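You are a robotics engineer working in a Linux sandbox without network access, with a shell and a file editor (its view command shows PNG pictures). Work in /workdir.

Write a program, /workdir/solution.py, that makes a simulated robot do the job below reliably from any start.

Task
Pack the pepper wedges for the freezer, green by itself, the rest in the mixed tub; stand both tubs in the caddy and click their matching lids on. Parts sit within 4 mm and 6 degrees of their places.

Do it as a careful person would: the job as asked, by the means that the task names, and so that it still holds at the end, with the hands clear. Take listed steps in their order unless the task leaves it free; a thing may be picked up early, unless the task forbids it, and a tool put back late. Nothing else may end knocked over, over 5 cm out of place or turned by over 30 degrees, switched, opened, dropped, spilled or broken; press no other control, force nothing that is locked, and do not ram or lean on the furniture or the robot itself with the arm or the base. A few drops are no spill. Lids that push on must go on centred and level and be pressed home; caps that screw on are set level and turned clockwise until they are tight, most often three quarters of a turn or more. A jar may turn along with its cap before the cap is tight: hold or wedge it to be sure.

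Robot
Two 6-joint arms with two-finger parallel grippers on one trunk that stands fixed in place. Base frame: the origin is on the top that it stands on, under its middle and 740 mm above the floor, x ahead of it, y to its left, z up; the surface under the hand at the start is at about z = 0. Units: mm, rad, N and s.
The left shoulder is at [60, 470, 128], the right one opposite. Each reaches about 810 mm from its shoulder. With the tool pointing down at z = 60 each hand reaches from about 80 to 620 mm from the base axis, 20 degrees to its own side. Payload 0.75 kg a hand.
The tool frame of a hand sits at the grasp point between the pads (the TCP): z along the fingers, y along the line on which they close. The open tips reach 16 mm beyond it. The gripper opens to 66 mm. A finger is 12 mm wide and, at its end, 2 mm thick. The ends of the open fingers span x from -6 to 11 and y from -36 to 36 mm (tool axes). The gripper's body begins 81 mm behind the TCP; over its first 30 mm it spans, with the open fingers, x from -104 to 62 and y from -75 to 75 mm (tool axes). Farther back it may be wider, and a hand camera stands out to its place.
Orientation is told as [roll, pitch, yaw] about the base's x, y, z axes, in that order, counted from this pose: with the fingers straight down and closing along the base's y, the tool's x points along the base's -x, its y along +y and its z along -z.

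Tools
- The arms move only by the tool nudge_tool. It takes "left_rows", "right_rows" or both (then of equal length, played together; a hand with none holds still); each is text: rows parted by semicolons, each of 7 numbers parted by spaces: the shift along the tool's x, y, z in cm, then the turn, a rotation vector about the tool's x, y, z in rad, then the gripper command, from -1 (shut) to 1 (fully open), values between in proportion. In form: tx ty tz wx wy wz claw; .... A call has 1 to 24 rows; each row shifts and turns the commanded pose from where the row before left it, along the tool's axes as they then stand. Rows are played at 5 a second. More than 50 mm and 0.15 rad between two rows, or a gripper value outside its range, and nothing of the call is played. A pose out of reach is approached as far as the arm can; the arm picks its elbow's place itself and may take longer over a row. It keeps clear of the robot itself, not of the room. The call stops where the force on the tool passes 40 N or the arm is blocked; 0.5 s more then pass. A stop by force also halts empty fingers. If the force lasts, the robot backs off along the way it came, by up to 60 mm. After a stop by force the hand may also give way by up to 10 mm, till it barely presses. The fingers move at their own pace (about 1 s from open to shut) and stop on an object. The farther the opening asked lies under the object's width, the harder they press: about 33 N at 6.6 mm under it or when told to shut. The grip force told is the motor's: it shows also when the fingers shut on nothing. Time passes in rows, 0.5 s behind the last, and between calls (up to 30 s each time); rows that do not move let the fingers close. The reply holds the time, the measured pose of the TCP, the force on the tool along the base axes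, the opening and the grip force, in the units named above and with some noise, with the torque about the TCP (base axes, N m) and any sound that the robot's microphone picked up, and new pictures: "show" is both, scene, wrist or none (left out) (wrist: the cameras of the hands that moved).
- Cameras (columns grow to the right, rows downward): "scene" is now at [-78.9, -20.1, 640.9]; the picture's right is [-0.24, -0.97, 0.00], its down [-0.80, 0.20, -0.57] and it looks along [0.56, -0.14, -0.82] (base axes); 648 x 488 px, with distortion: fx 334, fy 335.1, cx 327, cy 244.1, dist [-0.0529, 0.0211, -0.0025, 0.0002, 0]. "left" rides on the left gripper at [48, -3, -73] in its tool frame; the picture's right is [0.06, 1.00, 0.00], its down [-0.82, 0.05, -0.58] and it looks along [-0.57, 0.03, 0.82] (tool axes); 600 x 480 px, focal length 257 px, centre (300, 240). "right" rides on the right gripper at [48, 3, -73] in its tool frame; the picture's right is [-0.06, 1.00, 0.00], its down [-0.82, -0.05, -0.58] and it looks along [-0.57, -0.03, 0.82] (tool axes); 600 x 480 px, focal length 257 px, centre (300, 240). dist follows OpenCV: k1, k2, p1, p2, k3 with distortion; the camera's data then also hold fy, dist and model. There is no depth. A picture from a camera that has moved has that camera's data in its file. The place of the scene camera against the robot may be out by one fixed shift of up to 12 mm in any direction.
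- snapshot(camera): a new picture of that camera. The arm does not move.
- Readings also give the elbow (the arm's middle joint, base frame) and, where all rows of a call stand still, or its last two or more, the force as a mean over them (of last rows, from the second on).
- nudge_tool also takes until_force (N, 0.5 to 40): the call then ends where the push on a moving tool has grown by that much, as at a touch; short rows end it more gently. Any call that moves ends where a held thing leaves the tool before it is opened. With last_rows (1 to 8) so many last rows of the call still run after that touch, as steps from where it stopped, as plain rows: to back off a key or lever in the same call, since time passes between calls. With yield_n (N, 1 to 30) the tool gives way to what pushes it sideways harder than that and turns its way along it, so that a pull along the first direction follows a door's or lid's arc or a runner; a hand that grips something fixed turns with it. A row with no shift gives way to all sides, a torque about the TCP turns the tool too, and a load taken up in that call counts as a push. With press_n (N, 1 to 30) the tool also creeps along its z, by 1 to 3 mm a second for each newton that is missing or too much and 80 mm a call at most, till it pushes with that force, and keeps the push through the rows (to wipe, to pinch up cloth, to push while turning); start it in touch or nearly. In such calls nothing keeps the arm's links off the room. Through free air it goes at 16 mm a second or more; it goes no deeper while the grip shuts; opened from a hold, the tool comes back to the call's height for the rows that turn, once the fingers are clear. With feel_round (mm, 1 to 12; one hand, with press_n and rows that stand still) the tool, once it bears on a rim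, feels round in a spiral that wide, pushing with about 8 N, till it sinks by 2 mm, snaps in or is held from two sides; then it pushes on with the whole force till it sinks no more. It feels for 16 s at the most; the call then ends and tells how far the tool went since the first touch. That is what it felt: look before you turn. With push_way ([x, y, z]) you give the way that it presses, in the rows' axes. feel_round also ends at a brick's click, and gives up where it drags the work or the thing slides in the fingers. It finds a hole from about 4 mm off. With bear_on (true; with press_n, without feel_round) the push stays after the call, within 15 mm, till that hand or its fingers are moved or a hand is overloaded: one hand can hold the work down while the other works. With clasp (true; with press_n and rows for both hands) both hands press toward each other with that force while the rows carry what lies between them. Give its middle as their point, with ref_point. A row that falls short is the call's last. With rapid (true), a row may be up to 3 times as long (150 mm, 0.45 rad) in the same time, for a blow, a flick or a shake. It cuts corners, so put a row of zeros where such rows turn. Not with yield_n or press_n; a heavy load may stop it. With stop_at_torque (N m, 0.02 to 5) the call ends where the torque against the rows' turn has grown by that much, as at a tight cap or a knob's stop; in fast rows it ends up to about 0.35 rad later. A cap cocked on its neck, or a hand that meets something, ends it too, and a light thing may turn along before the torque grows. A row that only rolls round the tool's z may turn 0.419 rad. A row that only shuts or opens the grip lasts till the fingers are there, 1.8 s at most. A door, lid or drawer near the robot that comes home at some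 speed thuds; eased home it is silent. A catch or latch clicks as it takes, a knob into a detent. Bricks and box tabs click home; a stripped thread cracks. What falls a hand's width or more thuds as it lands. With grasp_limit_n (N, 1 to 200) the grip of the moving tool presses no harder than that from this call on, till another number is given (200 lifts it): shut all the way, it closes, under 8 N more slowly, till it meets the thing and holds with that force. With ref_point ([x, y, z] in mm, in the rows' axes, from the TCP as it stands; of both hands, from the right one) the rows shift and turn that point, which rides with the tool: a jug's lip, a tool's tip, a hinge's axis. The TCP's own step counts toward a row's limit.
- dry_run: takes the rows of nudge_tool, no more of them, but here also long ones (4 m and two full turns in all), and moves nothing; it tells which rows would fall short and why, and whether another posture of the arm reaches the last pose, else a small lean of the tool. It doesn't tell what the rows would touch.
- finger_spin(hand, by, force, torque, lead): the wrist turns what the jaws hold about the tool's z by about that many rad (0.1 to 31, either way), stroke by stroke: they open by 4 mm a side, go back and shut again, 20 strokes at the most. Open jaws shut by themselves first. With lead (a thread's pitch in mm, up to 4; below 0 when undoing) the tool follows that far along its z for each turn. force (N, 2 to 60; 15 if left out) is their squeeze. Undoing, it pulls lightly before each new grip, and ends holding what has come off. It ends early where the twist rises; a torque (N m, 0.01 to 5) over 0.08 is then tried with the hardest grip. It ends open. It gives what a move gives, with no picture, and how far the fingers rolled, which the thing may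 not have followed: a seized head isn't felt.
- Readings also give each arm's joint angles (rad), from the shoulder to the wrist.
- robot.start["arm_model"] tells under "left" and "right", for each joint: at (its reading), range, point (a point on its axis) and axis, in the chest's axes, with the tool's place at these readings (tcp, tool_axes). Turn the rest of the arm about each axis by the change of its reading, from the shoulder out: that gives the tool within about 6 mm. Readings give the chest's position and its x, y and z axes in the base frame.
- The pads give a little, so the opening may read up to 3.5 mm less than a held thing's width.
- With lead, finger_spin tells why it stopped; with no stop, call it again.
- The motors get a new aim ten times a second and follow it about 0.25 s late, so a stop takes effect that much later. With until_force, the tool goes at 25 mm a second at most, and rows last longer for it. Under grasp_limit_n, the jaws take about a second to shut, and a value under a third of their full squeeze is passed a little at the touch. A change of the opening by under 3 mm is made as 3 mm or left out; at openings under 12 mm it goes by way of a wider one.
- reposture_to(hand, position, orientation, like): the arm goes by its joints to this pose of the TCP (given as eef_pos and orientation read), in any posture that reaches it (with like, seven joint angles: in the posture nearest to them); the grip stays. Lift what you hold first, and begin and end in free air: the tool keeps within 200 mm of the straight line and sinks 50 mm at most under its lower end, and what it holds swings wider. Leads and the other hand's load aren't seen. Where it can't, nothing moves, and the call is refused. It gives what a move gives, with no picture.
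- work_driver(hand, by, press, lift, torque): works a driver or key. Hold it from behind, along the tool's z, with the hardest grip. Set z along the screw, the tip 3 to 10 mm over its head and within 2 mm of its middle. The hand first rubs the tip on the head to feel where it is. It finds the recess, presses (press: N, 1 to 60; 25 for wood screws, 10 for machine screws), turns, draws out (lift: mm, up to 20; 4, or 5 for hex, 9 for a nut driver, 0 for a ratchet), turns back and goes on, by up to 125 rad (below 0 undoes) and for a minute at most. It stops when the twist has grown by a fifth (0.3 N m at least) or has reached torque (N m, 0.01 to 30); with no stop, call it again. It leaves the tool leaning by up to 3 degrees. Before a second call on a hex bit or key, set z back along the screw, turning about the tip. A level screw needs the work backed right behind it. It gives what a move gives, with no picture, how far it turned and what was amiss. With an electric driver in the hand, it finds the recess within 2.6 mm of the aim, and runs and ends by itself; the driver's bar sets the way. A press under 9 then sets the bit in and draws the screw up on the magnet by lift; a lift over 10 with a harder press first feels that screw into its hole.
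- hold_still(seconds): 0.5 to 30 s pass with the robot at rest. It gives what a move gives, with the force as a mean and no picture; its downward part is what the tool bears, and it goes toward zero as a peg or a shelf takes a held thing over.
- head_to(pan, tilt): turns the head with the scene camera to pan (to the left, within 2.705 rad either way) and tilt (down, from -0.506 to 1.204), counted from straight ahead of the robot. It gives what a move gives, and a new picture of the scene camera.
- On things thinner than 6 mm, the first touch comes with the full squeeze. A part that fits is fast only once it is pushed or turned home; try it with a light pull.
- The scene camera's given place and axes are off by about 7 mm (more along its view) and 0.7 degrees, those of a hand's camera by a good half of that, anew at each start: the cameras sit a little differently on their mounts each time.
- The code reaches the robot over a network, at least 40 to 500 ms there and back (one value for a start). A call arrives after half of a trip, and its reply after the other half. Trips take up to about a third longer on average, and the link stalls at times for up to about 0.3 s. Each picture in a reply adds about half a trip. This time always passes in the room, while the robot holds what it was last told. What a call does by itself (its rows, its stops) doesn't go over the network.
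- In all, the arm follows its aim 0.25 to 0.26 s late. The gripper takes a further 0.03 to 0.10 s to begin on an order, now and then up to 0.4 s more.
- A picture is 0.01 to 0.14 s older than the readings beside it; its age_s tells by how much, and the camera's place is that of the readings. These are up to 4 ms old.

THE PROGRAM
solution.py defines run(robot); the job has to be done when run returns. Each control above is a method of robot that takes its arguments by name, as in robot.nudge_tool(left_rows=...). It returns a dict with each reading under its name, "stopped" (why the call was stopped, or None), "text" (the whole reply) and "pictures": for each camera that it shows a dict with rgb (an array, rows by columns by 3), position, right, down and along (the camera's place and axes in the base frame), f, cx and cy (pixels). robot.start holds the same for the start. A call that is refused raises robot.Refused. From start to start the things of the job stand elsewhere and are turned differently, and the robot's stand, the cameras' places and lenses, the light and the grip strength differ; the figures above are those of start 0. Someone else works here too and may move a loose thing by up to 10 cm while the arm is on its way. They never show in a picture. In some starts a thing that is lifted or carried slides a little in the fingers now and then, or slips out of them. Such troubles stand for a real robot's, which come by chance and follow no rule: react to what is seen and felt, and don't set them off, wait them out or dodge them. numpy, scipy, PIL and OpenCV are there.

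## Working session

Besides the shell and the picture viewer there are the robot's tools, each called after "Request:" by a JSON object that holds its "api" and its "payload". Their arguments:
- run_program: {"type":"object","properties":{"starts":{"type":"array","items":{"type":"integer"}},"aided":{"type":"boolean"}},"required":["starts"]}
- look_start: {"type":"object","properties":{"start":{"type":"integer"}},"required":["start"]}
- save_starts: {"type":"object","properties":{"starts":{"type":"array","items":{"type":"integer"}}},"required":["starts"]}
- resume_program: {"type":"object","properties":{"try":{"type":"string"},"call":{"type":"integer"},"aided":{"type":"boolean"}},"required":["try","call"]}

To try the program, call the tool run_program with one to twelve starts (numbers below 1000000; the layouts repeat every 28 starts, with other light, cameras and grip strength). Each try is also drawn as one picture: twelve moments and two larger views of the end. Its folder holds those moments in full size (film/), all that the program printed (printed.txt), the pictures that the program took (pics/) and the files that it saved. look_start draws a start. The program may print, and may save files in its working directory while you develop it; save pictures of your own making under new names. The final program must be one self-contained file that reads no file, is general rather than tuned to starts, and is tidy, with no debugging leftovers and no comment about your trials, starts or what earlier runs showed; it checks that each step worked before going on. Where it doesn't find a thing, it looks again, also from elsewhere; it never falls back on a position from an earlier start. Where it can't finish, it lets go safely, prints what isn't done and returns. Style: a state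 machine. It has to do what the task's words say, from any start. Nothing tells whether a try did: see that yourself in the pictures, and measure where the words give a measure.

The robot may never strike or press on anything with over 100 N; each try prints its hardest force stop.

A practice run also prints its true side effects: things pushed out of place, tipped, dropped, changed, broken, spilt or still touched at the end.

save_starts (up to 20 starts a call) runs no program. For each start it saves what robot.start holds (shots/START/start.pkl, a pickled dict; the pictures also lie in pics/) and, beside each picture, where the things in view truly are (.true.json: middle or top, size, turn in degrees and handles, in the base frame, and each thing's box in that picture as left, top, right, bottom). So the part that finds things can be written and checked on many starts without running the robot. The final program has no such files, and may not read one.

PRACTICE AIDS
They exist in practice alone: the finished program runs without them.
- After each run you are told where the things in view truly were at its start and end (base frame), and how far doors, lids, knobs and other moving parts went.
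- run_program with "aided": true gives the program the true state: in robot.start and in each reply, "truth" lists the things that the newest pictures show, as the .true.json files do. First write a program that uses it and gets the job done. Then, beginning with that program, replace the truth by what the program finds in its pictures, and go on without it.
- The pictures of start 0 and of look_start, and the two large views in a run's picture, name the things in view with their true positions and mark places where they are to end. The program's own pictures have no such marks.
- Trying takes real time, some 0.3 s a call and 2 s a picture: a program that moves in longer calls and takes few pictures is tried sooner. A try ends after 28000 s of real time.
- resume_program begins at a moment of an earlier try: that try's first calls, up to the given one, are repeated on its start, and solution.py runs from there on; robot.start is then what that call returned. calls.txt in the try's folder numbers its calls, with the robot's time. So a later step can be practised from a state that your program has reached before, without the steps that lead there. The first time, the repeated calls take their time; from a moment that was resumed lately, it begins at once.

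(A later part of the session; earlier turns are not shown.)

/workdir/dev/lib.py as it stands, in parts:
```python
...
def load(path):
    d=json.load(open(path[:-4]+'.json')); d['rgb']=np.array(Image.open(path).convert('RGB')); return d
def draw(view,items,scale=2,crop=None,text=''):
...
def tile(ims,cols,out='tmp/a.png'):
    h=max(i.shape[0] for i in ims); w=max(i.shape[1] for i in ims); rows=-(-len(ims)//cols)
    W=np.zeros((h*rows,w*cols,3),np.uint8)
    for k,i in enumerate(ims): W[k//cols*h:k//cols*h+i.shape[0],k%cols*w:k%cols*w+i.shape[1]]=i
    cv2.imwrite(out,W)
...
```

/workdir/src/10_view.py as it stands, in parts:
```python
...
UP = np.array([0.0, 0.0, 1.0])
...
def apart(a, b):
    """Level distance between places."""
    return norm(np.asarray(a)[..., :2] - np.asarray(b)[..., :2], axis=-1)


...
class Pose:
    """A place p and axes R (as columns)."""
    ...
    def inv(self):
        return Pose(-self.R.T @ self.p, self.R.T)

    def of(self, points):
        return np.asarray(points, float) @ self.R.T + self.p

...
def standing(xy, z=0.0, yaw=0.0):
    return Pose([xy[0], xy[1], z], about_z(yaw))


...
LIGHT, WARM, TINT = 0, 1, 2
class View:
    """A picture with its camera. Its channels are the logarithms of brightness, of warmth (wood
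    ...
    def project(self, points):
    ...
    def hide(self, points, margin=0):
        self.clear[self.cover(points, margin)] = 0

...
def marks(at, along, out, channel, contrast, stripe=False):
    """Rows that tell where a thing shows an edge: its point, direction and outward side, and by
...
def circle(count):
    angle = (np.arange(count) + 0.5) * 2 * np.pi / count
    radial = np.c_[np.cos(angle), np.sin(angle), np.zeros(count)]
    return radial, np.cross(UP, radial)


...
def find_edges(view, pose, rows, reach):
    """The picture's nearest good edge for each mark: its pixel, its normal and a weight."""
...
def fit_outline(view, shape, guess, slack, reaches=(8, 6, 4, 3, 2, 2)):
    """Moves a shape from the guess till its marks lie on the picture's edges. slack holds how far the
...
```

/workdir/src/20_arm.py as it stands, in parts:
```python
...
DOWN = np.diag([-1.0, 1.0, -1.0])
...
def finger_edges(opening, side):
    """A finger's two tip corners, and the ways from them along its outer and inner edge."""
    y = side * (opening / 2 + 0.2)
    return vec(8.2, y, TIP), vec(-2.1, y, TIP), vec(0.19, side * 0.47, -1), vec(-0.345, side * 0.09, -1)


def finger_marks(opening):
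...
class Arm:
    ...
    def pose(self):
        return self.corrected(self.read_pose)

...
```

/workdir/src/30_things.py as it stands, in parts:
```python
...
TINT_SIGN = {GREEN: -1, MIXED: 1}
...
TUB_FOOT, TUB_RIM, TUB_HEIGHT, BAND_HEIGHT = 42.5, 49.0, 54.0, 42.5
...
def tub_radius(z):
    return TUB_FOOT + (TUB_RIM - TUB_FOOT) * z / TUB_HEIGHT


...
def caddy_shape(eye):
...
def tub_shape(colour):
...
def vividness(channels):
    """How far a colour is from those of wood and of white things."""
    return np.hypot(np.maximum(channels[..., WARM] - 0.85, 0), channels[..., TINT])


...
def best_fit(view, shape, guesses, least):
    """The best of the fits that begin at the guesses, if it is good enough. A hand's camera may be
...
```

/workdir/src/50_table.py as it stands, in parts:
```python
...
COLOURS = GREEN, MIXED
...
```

```bash
cd /workdir; cat runs/015_start0/printed.txt | head -110; cat runs/015_start0/pics/261_right.json; ls runs/015_start0/pics | grep true | head -3
```

```text
[0] t=0 survey right 
     1 to [280. 490. 260.] 2 miss [-2.2 -0.5 -1.6] 0.3 lean 0 tw -0.1 F [10.4, 0.4, 5.6]
     2 to [ 280. -490.  260.] 2 miss [-3.   1.4 -0.7] 0.2 lean 0 tw 0.1 F [11.0, 0.1, 5.1]
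     wedges [('g', 405, 48, 12), ('m', 410, 96, 9), ('g', 312, 238, 3), ('m', 262, 33, 8), ('g', 210, 2, 6), ('m', 158, 139, 1)] leaflets [array([486.4, -99.8]), array([502.8, 541.5])]
[3] t=7 measure right 
     4 to [321.8  81.1 135. ] 2 miss [-0.5 -0.1 -5.6] 0.6 lean 0 tw -0.0 F [-8.9, 15.9, -4.5]
     level tilt [ 2.7 -0.3  0. ] rise 0.3 trust 8 merit 0.66
     sight board True [311.3  80.4   0. ] [-1.7  0.4]
     6 to [280. 490. 260.] 2 miss [-0.2 -1.4  0.2] 0.3 lean 0 tw -0.1 F [2.1, -0.4, -7.4]
     7 to [ 169.6 -112.7  135. ] 2 miss [ 3.3 -0.1 -5.8] 0.4 lean 0 tw -0.0 F [-3.7, -12.6, -1.7]
     level tilt [-1.8  0.3  0. ] rise -2.2 trust 14 merit 0.63
     sight caddy True [ 166.2 -116.1    0. ] [ 0.2 -5.1]
     9 to [ 158.6 -270.3  135. ] 2 miss [ 2.1  0.5 -3. ] 0.6 lean 0 tw -0.0 F [4.7, 10.5, 0.5]
     level tilt [-1.3  1.6  0. ] rise 0.7 trust 7 merit 0.65
     sight green tub True [ 152.8 -270.7   -0.2] [-3.2 -4.7]
     11 to [ 332.3 -268.8  135. ] 2 miss [ 0.1 -1.4  1.9] 0.2 lean 0 tw -0.0 F [-9.7, -7.3, -3.2]
     level tilt [-2.7  2.1  0. ] rise 1.1 trust 9 merit 0.70
     sight mixed tub True [ 324.2 -268.6   -0.1] [-2.8 -4.6]
[12] t=23 survey right 
     13 to [ 280. -490.  260.] 2 miss [-0.7  1.3  0.3] 0.4 lean 0 tw 0.1 F [1.3, 0.1, -7.3]
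     wedges [('m', 401, 94, 0), ('g', 394, 47, 3), ('g', 303, 235, 7), ('m', 255, 31, 0), ('g', 203, 0, 3), ('m', 150, 136, 6)] leaflets [array([ 478.3, -100.1]), array([487.1, 536. ])]
[14] t=27 pick_wedge right ('mixed', array([254.6,  31.4,  12. ]))
     15 to [254.6  31.4 105. ] 2 miss [ 1.6 -3.5 -1. ] 0.5 lean 0 tw -0.0 F [-9.3, -21.5, -3.6]
     level tilt [-2.4  0.9  0. ] rise 0.6 trust 10 merit 0.74
     wedge [257.6  27.3  16.9] axis z 0.0 crown z 1.0 misfit 0.5 (array([ 3.6, -3.7, -1.1]), [10.0, 25.0])
     17 to [255.4  29.4  71. ] 2 miss [-0.1  1.5 -0.1] 0.5 lean 0 tw 1.2 F [0.3, 4.5, 5.0]
     level tilt [-2.3 -0.1  0. ] rise -1.3 trust 6 merit 0.53
     wedge [256.5  27.8  16.9] axis z 0.0 crown z 1.0 misfit 0.6 (array([ 2.5, -3.2, -1.1]), [10.0, 25.0])
     19 to [254.3  30.   50. ] 1 miss [-0.4  0.  -3.7] 0.4 lean 0 tw 1.2 F [1.3, 4.7, 5.0]
     20 to [254.3  30.   50. ] 1 miss [-0.1 -1.7 -4.5] 0.3 lean 0 tw 1.2 F [10.0, 22.6, -1.5]
     21 to [254.3  30.   50. ] 1 miss [-0.  -1.5 -2.9] 0.3 lean 0 tw 1.2 F [0.6, 0.9, -7.3]
     22 to [254.3  30.   50. ] 1 miss [-0.7  1.1  2.7] 0.5 lean 0 tw 1.2 F [4.1, 12.0, -3.2]
     23 to [254.3  30.   29. ] 1 miss [ 0.3 -0.4 -0.5] 0.2 lean 0 tw 1.2 F [1.4, 1.8, 5.8]
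     grip (0, 6) 25.9
     25 to [253.8  29.4  57.8] 1 miss [0.3 0.6 0.6] 0.2 lean 0 tw 1.2 F [-0.1, 0.2, -8.0]
[25] t=47 drop_wedge right 
     26 to [ 325.4 -268.5  125. ] 2 miss [-3.5  1.  -2.9] 0.5 lean 0 tw -0.0 F [9.9, 8.1, -1.9]
     level tilt [-3.1  2.5  0. ] rise 0.1 trust 4 merit 0.52
     sight mixed tub True [ 324.9 -268.8    0.7] [-2.1 -4.8]
     28 to [ 325.  -269.    81.7] 1 miss [-3.5 -3.  -1.9] 0.6 lean 0 tw -0.0 F [0.5, 0.8, 6.4]
     29 to [ 325.  -269.    81.7] 1 miss [-2.3 -2.1 -2.1] 0.8 lean 0 tw -0.0 F [-9.3, -7.3, -0.4]
     30 to [ 324.9 -268.8   39.7] 1 miss [-1.6 -0.5 -0.7] 0.6 lean 0 tw -0.0 F [2.1, 0.7, 6.9]
     grip (33.7,) 33.6
     32 to [ 323.9 -269.1  123.8] 1 miss [ 0.2 -0.2 -0.3] 0.4 lean 1 tw 0.0 F [0.5, -0.1, -8.9]
     level tilt [-2.3  2.2  0. ] rise 1.2 trust 9 merit 0.61
     sight mixed tub True [ 324.8 -269.    -0.3] [-2.2 -5. ]
[33] t=61 pick_wedge right ('green', array([205.5,   1.7,  11.9]))
     34 to [205.5   1.7 105. ] 2 miss [1.8 1.  0.6] 0.6 lean 0 tw -0.0 F [-6.2, -17.9, -2.8]
     wedge [209.3   2.5  11.9] axis z 0.0 crown z 1.0 misfit 0.4 (array([ 4.3, -2.5, -0.1]), [-1.0, 26.0])
     36 to [211.7   4.2  71. ] 2 miss [ 1.3 -0.5 -2.1] 0.3 lean 0 tw -0.7 F [0.5, 4.1, 5.6]
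     wedge [209.3   2.6  11.9] axis z 0.0 crown z 1.0 misfit 0.4 (array([ 4.3, -2.4, -0.1]), [-1.0, 26.0])
     38 to [211.9   4.1  50. ] 1 miss [ 1.1 -0.7 -1.2] 0.4 lean 0 tw -0.7 F [1.6, 0.7, 5.7]
     39 to [211.9   4.1  29. ] 1 miss [-0.3  0.9 -1.3] 0.3 lean 0 tw -0.7 F [1.8, 2.5, 9.8]
     grip (0, 6) 25.7
     41 to [213.3   4.7  57.4] 1 miss [-3.2 -0.3 -4.4] 0.4 lean 0 tw -0.7 F [0.4, -0.3, -7.8]
[41] t=74 drop_wedge right 
     42 to [ 153.4 -270.9  125. ] 2 miss [-0.8 -0.4  0.2] 0.2 lean 0 tw -0.0 F [3.9, 12.0, -0.5]
     level tilt [-1.7  1.4  0. ] rise 1.2 trust 3 merit 0.52
     sight green tub True [ 153.3 -270.8   -0.5] [-2.7 -4.8]
     44 to [ 153.2 -270.9   80.5] 1 miss [-0.  -0.6 -1.1] 0.1 lean 0 tw 0.0 F [-0.9, -0.5, 6.2]
     45 to [ 153.3 -270.8   38.5] 1 miss [-1.3  1.4 -2.3] 0.3 lean 0 tw 0.0 F [0.1, 0.9, 7.1]
     grip (33.7,) 33.6
     47 to [ 152.3 -269.8  120.9] 1 miss [ 2.5 -1.3  0.2] 0.6 lean 0 tw 0.0 F [1.0, 1.4, -9.2]
     level tilt [-1.6  1.7  0. ] rise 0.7 trust 8 merit 0.59
     sight green tub True [ 153.2 -270.6    0. ] [-2.8 -4.6]
     49 to [ 280. -490.  260.] 2 miss [-2.6  2.  -2.3] 0.7 lean 0 tw 0.1 F [-7.8, 1.3, -9.0]
[49] t=88 pick_wedge left ('green', array([303.1, 234.9,  12. ]))
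     50 to [303.1 234.9 105. ] 2 miss [-1.  -0.4 -6.4] 1.2 lean 0 tw -0.0 F [-9.1, 8.9, -1.4]
     level tilt [ 3.1 -1.6  0. ] rise -3.0 trust 9 merit 0.70
     wedge [309.5 237.7   6.9] axis z 0.0 crown z 1.0 misfit 0.5 (array([ 0.5, -2.3, -1.1]), [0.0, 15.0])
     52 to [307.8 235.2  61. ] 2 miss [-0.8  0.8 -5. ] 1.1 lean 0 tw -1.4 F [2.0, -0.9, 5.7]
     level tilt [ 3.5 -3.1  0. ] rise -0.7 trust 5 merit 0.65
     wedge [309.9 238.8   6.9] axis z 0.0 crown z 1.0 misfit 0.6 (array([ 0.9, -1.2, -1.1]), [0.0, 15.0])
     54 to [308.2 236.4  40. ] 1 miss [-1.6  0.2 -5.6] 1.0 lean 0 tw -1.4 F [1.9, -2.1, 5.7]
     55 to [308.2 236.4  40. ] 1 miss [-1.4  1.  -3.9] 0.8 lean 0 tw -1.4 F [10.7, -9.0, -2.2]
     56 to [308.2 236.4  40. ] 1 miss [ 0.   0.6 -1.2] 0.1 lean 0 tw -1.4 F [5.6, -6.8, -4.8]
     57 to [308.2 236.4  19. ] 1 miss [-0.1  0.7 -2. ] 0.2 lean 0 tw -1.4 F [1.6, -3.0, 5.3]
     grip (0, 6) 25.7
     59 to [307.6 237.3  46. ] 1 miss [0.1 0.6 0.6] 0.2 lean 0 tw -1.4 F [-0.6, 1.0, -9.8]
[59] t=105 relay_wedge left 
     60 to [250.  10.  54.] 3 miss [ 2.3 -1.5 -0.9] 0.5 lean 0 tw -0.8 F [3.1, -3.7, 5.7]
     61 to [250.  10.  29.] 1 miss [-0.4  1.6 -1.8] 0.3 lean 0 tw -0.8 F [2.8, -7.7, 10.1]
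     grip (39.7,) 39.4
     63 to [248.2  11.   61.5] 1 miss [-1.1  2.1 -2.2] 0.7 lean 0 tw -0.8 F [-0.6, 2.2, -7.3]
[63] t=113 pick_wedge left ('mixed', array([150.3, 135.6,  12. ]))
     64 to [150.3 135.6 105. ] 2 miss [-0.2  0.   0.9] 0.6 lean 0 tw -0.0 F [3.9, -12.8, -0.8]
     wedge [154.4 136.5   6.9] axis z 0.0 crown z 1.0 misfit 0.4 (array([-1.6, -1.5, -1.1]), [0.0, 15.0])
     66 to [156.8 134.8  61. ] 2 miss [ 1.4  2.3 -1. ] 0.5 lean 0 tw 0.7 F [-2.1, 3.3, 2.7]
     level tilt [ 2.6 -1.   0. ] rise -0.1 trust 5 merit 0.54
     wedge [155.  138.4   6.9] axis z 0.0 crown z 1.0 misfit 0.4 (array([-1. ,  0.4, -1.1]), [0.0, 15.0])
     68 to [157.5 136.7  40. ] 1 miss [ 1.1  1.  -1.6] 0.4 lean 0 tw 0.7 F [0.7, -1.8, 5.5]
     69 to [157.5 136.7  19. ] 1 miss [ 0.2  0.8 -2.3] 0.5 lean 0 tw 0.7 F [1.2, -1.6, 5.8]
     grip (0, 6) 25.4
     71 to [156.2 136.   46.2] 1 miss [-0.3  2.3 -1.5] 0.8 lean 0 tw 0.7 F [-1.1, 0.6, -10.1]
[71] t=129 relay_wedge left 
     72 to [300. -20.  44.] 3 miss [ 1.9  3.1 -1.7] 0.6 lean 0 tw -0.9 F [2.4, -5.2, 4.7]
     73 to [300. -20.  19.] 1 miss [0.9 0.5 1.5] 0.3 lean 0 tw -0.9 F [2.5, -3.9, 7.1]
     grip (39.4,) 39.1
     75 to [300.3 -19.7  52.4] 1 miss [-2.   0.6  1.3] 0.3 lean 0 tw -0.9 F [1.1, -1.9, -6.5]
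[75] t=139 pick_wedge left ('mixed', array([400.6,  94.4,  12. ]))
     76 to [400.6  94.4 105. ] 2 miss [0.5 2.7 0.8] 0.4 lean 0 tw -0.0 F [12.4, -14.0, -0.7]
     level tilt [ 2.7 -0.3  0. ] rise -0.2 trust 1 merit 0.53
     wedge [407.  100.1  16.9] axis z 0.0 crown z 1.0 misfit 0.3 (array([ 0. ,  0.1, -1.1]), [10.0, 25.0])
     78 to [410.  100.4  71. ] 2 miss [ 0.2  0.6 -1.3] 0.3 lean 0 tw 0.9 F [3.9, -5.7, 5.9]
     wedge [407.6 101.3  16.9] axis z 0.0 crown z 1.0 misfit 0.6 (array([ 0.6,  1.3, -1.1]), [10.0, 25.0])
     80 to [407.9  98.3  71. ] 3 miss [ 0.5 -0.4  0.3] 0.2 lean 0 tw -0.7 F [1.3, -2.1, 4.7]
     wedge [407.3  99.7  16.9] axis z 0.0 crown z 1.0 misfit 0.3 (array([ 0.3, -0.3, -1.1]), [10.0, 25.0])
     82 to [407.6  96.7  50. ] 1 miss [-0.3  1.1 -2.1] 0.2 lean 0 tw -0.7 F [3.0, -2.4, 4.7]
     83 to [407.6  96.7  29. ] 1 miss [-0.6  0.2 -2.4] 0.3 lean 0 tw -0.7 F [5.2, -4.2, 8.7]
     grip (0, 6) 32.6
{"position": [180.9, -114.6, 197.2], "right": [0.0639, 0.9979, 0.0144], "down": [0.8326, -0.0612, 0.5505], "along": [0.5502, -0.0232, -0.8348], "f": 257.1, "cx": 300.0, "cy": 240.0, "age_s": 0.12}
```

```bash
cd /workdir; cat > dev/data.py <<'EOF'
"""looks(run) -> list of dicts for each picture the program took: file, side, call number, truth, opening, calibrated View."""
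exec(open('/workdir/dev/lib.py').read())
class FakeLink:
    def __init__(s,start): s.now=start
def start_of(run):
    n=int(run.rstrip('/').split('start')[-1])
    st=pickle.load(open(f'/workdir/shots/{n%28}/start.pkl','rb')); return st
def looks(run,which=None):
    log=pickle.load(open(run+'/log.pkl','rb'))
    files=sorted(f for f in glob.glob(run+'/pics/*.png') if not os.path.basename(f).startswith('000'))
    ents=[e for e in log if e['name'] in('snapshot','head_to')]
    files=files[len(files)-len(ents):]
    out=[]; now=None; k=0
    for e in log:
        if 'left_eef_pos' in e['reply']: now=e['reply']
        if e['name'] in('snapshot','head_to'):
            f=files[k]; k+=1
            out.append(dict(file=f,no=int(os.path.basename(f).split('_')[0]),side=f.split('_')[-1][:-4],n=e['n'],truth=e['reply'].get('truth'),now=now,look=e.get('look'),state=e.get('state')))
    return out
_M={}
def view_of(L,run):
    pic=load(L['file']); v=View(pic); side=L['side']
    if side=='scene':
        if L['look']: v.camera=Pose(*L['look']['camera'])
        return v
    w=L['now'][side+'_gripper_width']
    if L['look']:
        v.tool=Pose(*L['look']['tool']); v.camera=Pose(*L['look']['camera'])
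    else:
        read=Pose(L['now'][side+'_eef_pos'],Rotation.from_euler('xyz',L['now'][side+'_orientation']).as_matrix()@DOWN)
        given=read.inv()*v.camera
        if (run,side) not in _M:
            p0=load(run+f'/pics/000_{side}.png'); v0=View(p0,given); rows=finger_marks(66)
            f=max((fit_outline(v0,lambda e:rows,Pose([x,y,0]),[4,4,4,.005,.005,.005],(12,8,5,3,2)) for x,y in((0,0),(-5,-4),(-5,4),(5,-4),(5,4))),key=lambda f:f.merit)
            _M[run,side]=f.pose.inv()*given
        v.tool=read; v.camera=read*_M[run,side]
    for s in (-1,1):
        a,b,o,i=finger_edges(w,s); v.hide(v.tool.of([a,b,a+60*o,b+60*i,b+90*i,a+60*o+[-80,0,0]]),4)
    return v
def true_pose(L,name,near=None):
    c=[t for t in (L['truth'] or []) if name in t['name']]
    if near is not None: c.sort(key=lambda t:apart(t['centre'],near))
    return c and c[0]
EOF
cat > dev/t.py <<'EOF'
exec(open('/workdir/dev/data.py').read())
run='runs/015_start0'
LL=looks(run)
for L in LL:
    if L['no'] in (230,): print(L['n'],L['file'],*L['truth'],sep='\n')
EOF
python3 dev/t.py
```

```text
195
runs/015_start0/pics/230_right.png
{'name': 'freezer caddy', 'centre': [166.0, -112.0, 11.0], 'size': [226.0, 112.0, 22.0], 'yaw': 180.0, 'tilt': 0, 'foot_top_z': [0.0, 22.0]}
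{'name': 'green pepper tub', 'centre': [224.0, -114.0, 31.0], 'size': [98.0, 98.0, 54.0], 'yaw': 80.0, 'tilt': 0, 'foot_top_z': [4.0, 58.0]}
{'name': 'mixed pepper tub', 'centre': [328.0, -264.0, 27.0], 'size': [98.0, 98.0, 54.0], 'yaw': -105.0, 'tilt': 0, 'foot_top_z': [0.0, 54.0]}
{'name': 'green pepper wedge', 'centre': [220.0, -116.0, 16.0], 'size': [34.0, 15.0, 26.0], 'yaw': -86.0, 'tilt': 90, 'foot_top_z': [8.0, 23.0]}
{'name': 'green pepper wedge', 'centre': [226.0, -104.0, 23.0], 'size': [34.0, 15.0, 26.0], 'yaw': -87.0, 'tilt': 88, 'foot_top_z': [6.0, 39.0]}
{'name': 'green pepper wedge', 'centre': [228.0, -146.0, 19.0], 'size': [34.0, 15.0, 26.0], 'yaw': 95.0, 'tilt': 92, 'foot_top_z': [0.0, 38.0]}
{'name': 'red pepper wedge', 'centre': [325.0, -266.0, 29.0], 'size': [34.0, 15.0, 26.0], 'yaw': 44.0, 'tilt': 88, 'foot_top_z': [14.0, 43.0]}
{'name': 'orange pepper wedge', 'centre': [324.0, -267.0, 12.0], 'size': [34.0, 15.0, 27.0], 'yaw': -143.0, 'tilt': 90, 'foot_top_z': [4.0, 19.0]}
{'name': 'yellow pepper wedge', 'centre': [336.0, -257.0, 18.0], 'size': [34.0, 15.0, 26.0], 'yaw': -144.0, 'tilt': 91, 'foot_top_z': [2.0, 35.0]}
{'name': 'tub lid', 'centre': [437.0, -400.0, 13.0], 'size': [106.0, 106.0, 26.0], 'yaw': -174.0, 'tilt': 0, 'foot_top_z': [0.0, 26.0], 'handles': [[437.0, -400.0, 18.0]]}
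{'name': 'tub lid', 'centre': [235.0, -458.0, 13.0], 'size': [106.0, 106.0, 26.0], 'yaw': -26.0, 'tilt': 0, 'foot_top_z': [0.0, 26.0], 'handles': [[235.0, -458.0, 18.0]]}
{'name': 'small white chopping board', 'centre': [313.0, 89.0, 5.0], 'size': [160.0, 240.0, 10.0], 'yaw': -80.0, 'tilt': 0, 'foot_top_z': [0.0, 10.0]}
{'name': 'pepper roaster', 'centre': [308.0, 559.0, 16.0], 'size': [275.0, 108.0, 33.0], 'yaw': -90.0, 'tilt': 0, 'foot_top_z': [0.0, 33.0]}
{'name': 'rice ball', 'centre': [323.0, 339.0, 23.0], 'size': [34.0, 34.0, 36.0], 'yaw': -20.0, 'tilt': 0, 'foot_top_z': [5.0, 41.0]}
{'name': 'rice ball', 'centre': [253.0, 329.0, 23.0], 'size': [34.0, 34.0, 36.0], 'yaw': -90.0, 'tilt': 0, 'foot_top_z': [5.0, 41.0]}
{'name': 'oblong plate', 'centre': [323.0, 334.0, 6.0], 'size': [95.0, 235.0, 11.0], 'yaw': -90.0, 'tilt': 0, 'foot_top_z': [0.0, 11.0]}
```

```bash
cd /workdir; cat > dev/t.py <<'EOF'
exec(open('/workdir/dev/data.py').read())
run='runs/015_start0'
LL={L['no']:L for L in looks(run)}
def band_shape(colour):
    radial, tangent = circle(72)
    rise = radial * (TUB_RIM - TUB_FOOT) / TUB_HEIGHT + UP
    band = radial * tub_radius(BAND_HEIGHT) + BAND_HEIGHT * UP
    rows=marks(band, tangent, 3.5 * rise, TINT, 0.08 * TINT_SIGN[colour], True)
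    return lambda eye: rows
ims=[]
for no,L in LL.items():
    if L['side']!='right': continue
    v=view_of(L,run)
    for colour in COLOURS:
        t=true_pose(L,colour+' pepper tub')
        if not t or apart(t['centre'],v.tool.p)>65 or v.tool.p[2]<90: continue
        g=standing(np.array(t['centre'])+[-2,-4,0],t['foot_top_z'][0])
        a=best_fit(v,tub_shape(colour),[g],0.1)
        if not a: print(no,'none'); continue
        b=fit_outline(v,band_shape(colour),a.pose,[5,5,5,.002,.002,.001],(4,3,2,2))
        c=fit_outline(v,band_shape(colour),a.pose,[5,5,5,.04,.04,.001],(4,3,2,2))
        rim=lambda f:f.pose.of([0,0,54])
        print(no,colour,'z',t['foot_top_z'][0],'full',rim(a),np.degrees(a.pose.R[:2,2]),'%.2f %.2f'%(a.matched,a.shown),'band',rim(b)-rim(a),'%.2f %.2f'%(b.matched,b.shown),b.errors[:3],'free',rim(c)-rim(a),np.degrees(c.pose.R[:2,2]),np.degrees(c.errors[3:5]))
        if no in (230,235,255,261,290,213):
            px=v.project(a.pose.of([0,0,40])); 
            ims.append(draw(v,[(b.pose,band_shape(colour))],2.5,(px[0]-120,max(px[1]-120,0),px[0]+120,px[1]+120),str(no)))
tile(ims,3)
EOF
python3 dev/t.py
```

```text
13 green z 0.0 full [ 151.08 -267.55   53.7 ] [ 0.17 -1.84] 0.67 1.00 band [-0.19 -0.05 -0.91] 0.85 1.00 [0.14 0.16 0.35] free [ 0.29  0.13 -0.6 ] [ 1.37 -1.23] [0.99 0.98]
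15 mixed z 0.0 full [ 324.02 -263.39   53.29] [-0.15 -3.28] 0.69 1.00 band [-0.01  0.01 -0.88] 0.95 1.00 [0.15 0.18 0.37] free [ 0.31  0.58 -0.31] [ 0.93 -1.58] [0.9  0.94]
35 mixed z 0.0 full [ 325.41 -264.01   54.44] [4.04 0.28] 0.43 0.80 band [ 0.55  0.49 -0.96] 0.62 0.79 [0.21 0.18 0.5 ] free [ 0.08  0.29 -1.04] [ 2.28 -0.69] [0.99 1.1 ]
42 mixed z 0.0 full [ 324.61 -263.83   53.45] [-0.37 -2.98] 0.64 0.86 band [-0.02  0.05 -0.76] 0.88 0.83 [0.17 0.18 0.45] free [ 0.34  0.46 -0.31] [ 1.03 -1.57] [0.87 0.81]
55 green z 0.0 full [ 151.26 -266.58   53.79] [-1.22  1.88] 0.53 0.83 band [-0.37 -0.36 -1.02] 0.44 0.81 [0.23 0.22 0.72] free [ 0.52 -0.48 -0.63] [0.67 0.59] [1.16 1.13]
61 green z 0.0 full [ 151.87 -267.8    53.45] [ 0.55 -2.11] 0.64 0.87 band [-0.04 -0.07 -0.8 ] 0.79 0.83 [0.16 0.18 0.37] free [ 0.24  0.23 -0.4 ] [ 1.34 -1.17] [0.88 0.94]
143 green z 0.0 full [ 151.23 -266.69   53.84] [-1.34  1.14] 0.55 0.81 band [-0.33 -0.05  0.2 ] 0.57 0.78 [0.21 0.26 0.54] free [ 0.4  -0.54 -0.62] [ 0.29 -0.53] [1.12 1.15]
149 green z 0.0 full [ 151.86 -267.62   53.47] [ 0.44 -2.16] 0.62 0.85 band [-0.01 -0.11 -1.15] 0.72 0.81 [0.18 0.21 0.41] free [ 0.22  0.31 -0.57] [ 1.07 -0.97] [0.88 1.05]
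163 mixed z 0.0 full [ 325.17 -263.91   54.04] [3.73 0.11] 0.52 0.82 band [ 0.73  0.65 -0.41] 0.70 0.79 [0.18 0.17 0.41] free [ 0.58  0.68 -0.48] [3.25 0.06] [0.92 1.13]
168 mixed z 0.0 full [ 324.69 -263.88   53.91] [-0.41 -2.93] 0.62 0.88 band [-0.17  0.26 -1.63] 0.78 0.85 [0.16 0.21 0.42] free [ 0.36  0.48 -0.53] [ 1.08 -1.55] [0.91 0.81]
181 mixed z 0.0 full [ 325.76 -263.68   53.85] [ 3.67 -1.12] 0.50 0.82 band [ 0.16  0.28 -0.64] 0.74 0.81 [0.19 0.18 0.43] free [-0.17  0.52 -0.64] [ 2.57 -0.58] [0.99 1.05]
187 mixed z 0.0 full [ 325.55 -263.16   53.88] [-0.38 -2.87] 0.63 0.87 band [-0.05 -0.01 -0.97] 0.82 0.82 [0.19 0.19 0.44] free [ 0.4   0.41 -0.5 ] [ 1.05 -1.57] [0.93 0.89]
199 green z 0.0 full [ 151.74 -267.12   53.33] [0.42 2.94] 0.49 0.81 band [ 0.07  0.24 -0.48] 0.56 0.79 [0.18 0.23 0.56] free [ 0.38  0.   -0.28] [1.15 2.08] [1.19 1.06]
207 green z 0.0 full [ 151.95 -266.93   53.57] [ 0.48 -1.88] 0.66 0.86 band [-0.11 -0.05 -0.76] 0.76 0.82 [0.16 0.17 0.38] free [ 0.23  0.07 -0.51] [ 1.32 -1.44] [0.96 1.01]
213 green z 0.0 full [ 152.1  -267.62   53.2 ] [ 0.46 -2.29] 0.61 0.89 band [-0.17 -0.29 -0.95] 0.69 0.86 [0.2  0.24 0.41] free [ 0.27  0.25 -0.4 ] [ 1.37 -1.  ] [0.88 0.98]
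215 green z 0.0 full [ 154.99 -263.9    53.6 ] [-0.5   6.75] 0.27 0.74 band [ 0.26  0.37 -0.69] 0.34 0.76 [0.27 0.31 0.82] free [ 0.51  0.45 -0.42] [0.43 6.26] [1.92 0.94]
230 green z 4.0 full [ 221.59 -115.96   59.17] [ 1.6  -1.84] 0.36 0.88 band [ 0.29 -0.23 -1.37] 0.51 0.85 [0.21 0.31 0.49] free [ 0.2   0.33 -1.07] [ 1.27 -0.62] [1.22 1.28]
235 green z 4.0 full [ 221.6  -118.44   56.09] [ 1.24 -0.62] 0.52 0.71 band [-0.04  0.01  0.05] 0.61 0.76 [0.33 0.18 0.57] free [-0.09  0.07  0.14] [ 1.29 -0.41] [1.14 0.72]
237 mixed z 0.0 full [ 325.47 -263.25   53.47] [-0.45 -2.9 ] 0.61 0.89 band [-0.15  0.1  -1.39] 0.80 0.86 [0.17 0.2  0.41] free [ 0.46  0.37 -0.47] [ 1.27 -1.83] [0.96 0.88]
239 mixed z 0.0 full [ 328.52 -261.41   53.84] [1.66 7.84] 0.32 0.78 band [ 0.37  1.01 -2.91] 0.42 0.78 [0.22 0.31 0.9 ] free [ 0.34  0.87 -2.12] [1.9  7.05] [1.87 0.94]
255 mixed z 4.0 full [ 105.59 -112.93   59.81] [-0.08 -0.52] 0.47 0.83 band [-0.17  0.   -0.38] 0.72 0.81 [0.2  0.21 0.43] free [ 0.47  0.09 -0.3 ] [ 1.45 -0.24] [1.16 1.1 ]
261 green z 4.0 full [ 221.9  -116.49   58.79] [ 1.21 -1.08] 0.46 0.88 band [ 0.07  0.16 -0.54] 0.60 0.83 [0.18 0.18 0.4 ] free [ 0.07  0.41 -0.52] [ 1.21 -0.42] [1.26 1.04]
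272 green z 4.0 full [ 222.17 -119.73   62.6 ] [-0.26 -2.02] 0.14 0.79 band [ 0.39 -0.32 -0.25] 0.05 0.75 [0.58 0.97 1.35] free [ 0.21  0.97 -0.39] [-0.22 -1.96] [2.26 2.18]
284 green z 4.0 full [ 217.78 -123.72   68.94] [-0.16 -1.57] 0.24 0.92 band [0.98 0.02 1.12] 0.03 0.89 [0.63 1.08 2.49] free [0.42 0.74 1.11] [-0.29 -1.43] [2.18 2.11]
290 mixed z 4.0 full [ 105.9  -117.61   60.29] [ 0.89 -0.94] 0.47 0.78 band [-0.03  0.18 -0.37] 0.84 0.75 [0.14 0.19 0.39] free [ 0.13  0.33 -0.28] [ 1.27 -0.56] [1.76 1.72]
296 green z 4.0 full [ 216.94 -128.15   67.15] [1.41 0.24] 0.33 0.72 band [-0.68 -0.7  11.09] 0.84 0.75 [0.25 0.18 0.44] free [-0.23  0.68  8.37] [ 1.94 -0.78] [1.52 1.74]
296 mixed z 4.0 full [ 104.93 -115.04   60.48] [ 0.24 -0.12] 0.48 0.87 band [-0.07  0.04 -0.28] 0.61 0.86 [0.3  0.2  0.47] free [ 0.14 -0.19 -0.73] [ 0.99 -0.61] [0.84 1.  ]
```

View /workdir/tmp/a.png

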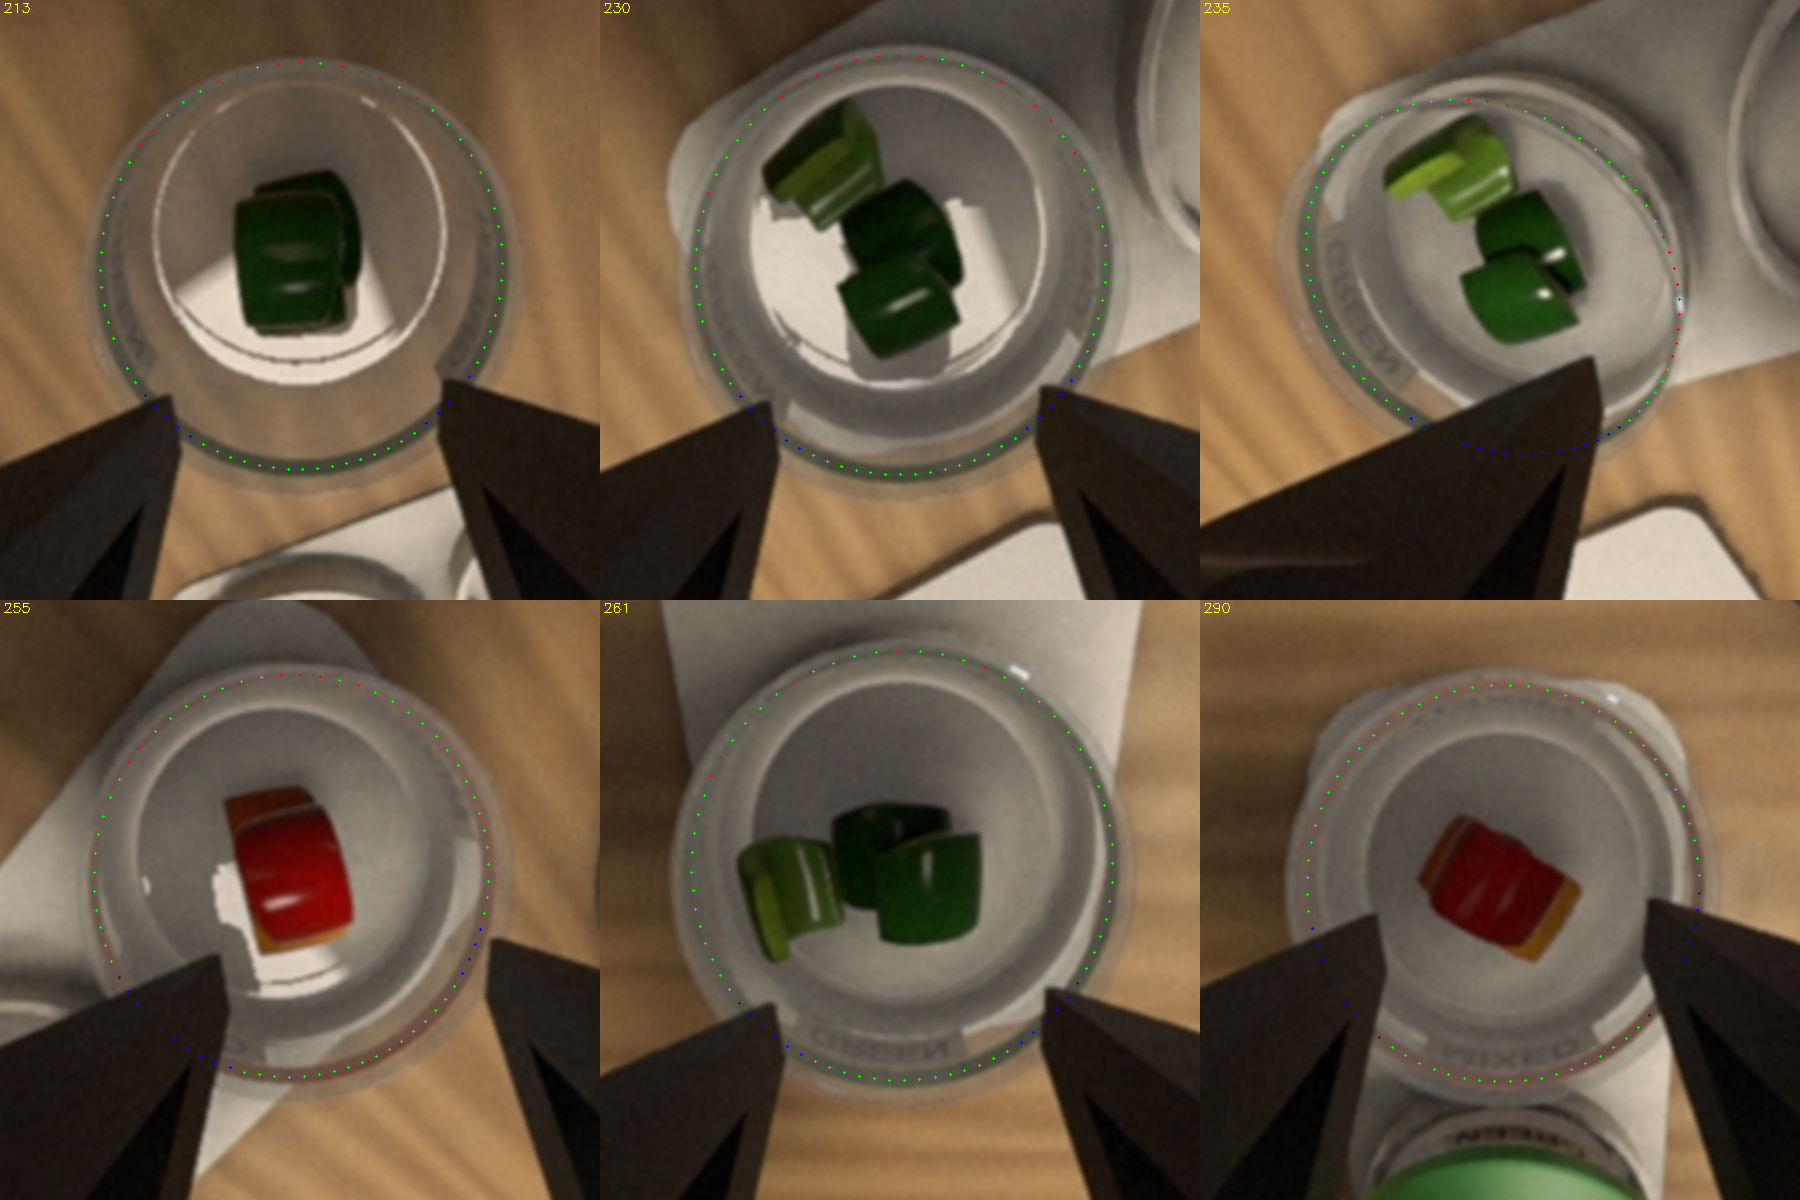

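```bash
cd /workdir; cat > dev/t.py <<'EOF'
exec(open('/workdir/dev/data.py').read())
run='runs/015_start0'
LL={L['no']:L for L in looks(run)}
ims=[]
for no in (222,230,235,246,255,261,272,284,290,233,257,286):
    L=LL[no]; v=view_of(L,run)
    viv=cv2.dilate((vividness(v.channels)>0.45).astype(np.uint8),np.ones((3,3)))
    v.clear[viv>0]=0
    t=true_pose(L,'caddy'); g=standing(np.array(t['centre'])+[-2,-4,0],0,np.radians(t['yaw']))
    a=best_fit(v,caddy_shape,[g],0.01)
    rows=caddy_shape(a.pose.inv().of(v.camera.p)); e,ac,w,s=find_edges(v,a.pose,rows,2); good=w*(norm(e-v.project(a.pose.of(rows[:,:3])),axis=1)<1)
    pl=rows[:,9]==WARM
    print(no,a.pose.p-[*t['centre'][:2],0],np.degrees(a.pose.R[:2,2]),'%.2f %.2f merit %.2f'%(a.matched,a.shown,a.merit),'plate %.0f/%d ring %.0f/%d'%(good[pl].sum(),s[pl].sum(),good[~pl].sum(),s[~pl].sum()),a.errors[:3])
    if L['side']=='scene':
        px=v.project(a.pose.p); ims.append(draw(v,[(a.pose,caddy_shape)],4,(px[0]-75,px[1]-65,px[0]+75,px[1]+35),str(no)))
    else: ims.append(draw(v,[(a.pose,caddy_shape)],1.3,(100,0,560,310),str(no)))
tile(ims,3)
EOF
python3 dev/t.py
```

```text
222 [-0.59  2.34  4.93] [ 1.7  -1.37] 0.50 0.49 merit 0.35 plate 26/35 ring 62/140 [0.16 0.2  0.34]
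230 [-2.58  0.64 -1.31] [-4.87  0.38] 0.32 0.78 merit 0.29 plate 10/39 ring 80/237 [0.15 0.2  0.36]
235 [-4.35 -2.73  1.76] [ 2.21 -0.48] 0.60 0.87 merit 0.56 plate 48/52 ring 136/253 [0.11 0.09 0.23]
246 [-1.56 -3.35  1.37] [ 1.58 -0.84] 0.66 0.41 merit 0.42 plate 37/43 ring 59/101 [0.2  0.14 0.52]
255 [-3.56 -5.14  1.47] [ 2.06 -0.49] 0.57 0.58 merit 0.43 plate 55/63 ring 63/145 [0.2  0.09 0.41]
261 [-4.02 -0.52  3.5 ] [2.53 0.62] 0.47 0.51 merit 0.33 plate 22/27 ring 59/147 [0.13 0.17 0.55]
272 [-3.36 -1.06  3.11] [0.12 0.06] 0.85 0.06 merit 0.21 plate 9/9 ring 8/11 [0.84 0.5  0.72]
284 [-3.81  0.33  3.3 ] [ 0.59 -0.38] 0.79 0.10 merit 0.25 plate 18/18 ring 10/17 [0.68 0.26 0.62]
290 [-2.61 -4.65  8.87] [2.2  2.35] 0.34 0.49 merit 0.24 plate 12/28 ring 48/141 [0.19 0.34 0.89]
233 [ 1.75 -0.68  4.13] [-0.03 -0.01] 0.83 0.93 merit 0.80 plate 85/86 ring 194/251 [0.66 0.31 1.65]
257 [ 1.11 -0.8   6.22] [0.14 0.05] 0.64 0.94 merit 0.62 plate 82/87 ring 136/251 [0.74 0.32 1.79]
286 [ 2.22 -0.32  4.33] [0.08 0.16] 0.65 0.64 merit 0.52 plate 76/79 ring 72/153 [0.73 0.38 2.3 ]
```

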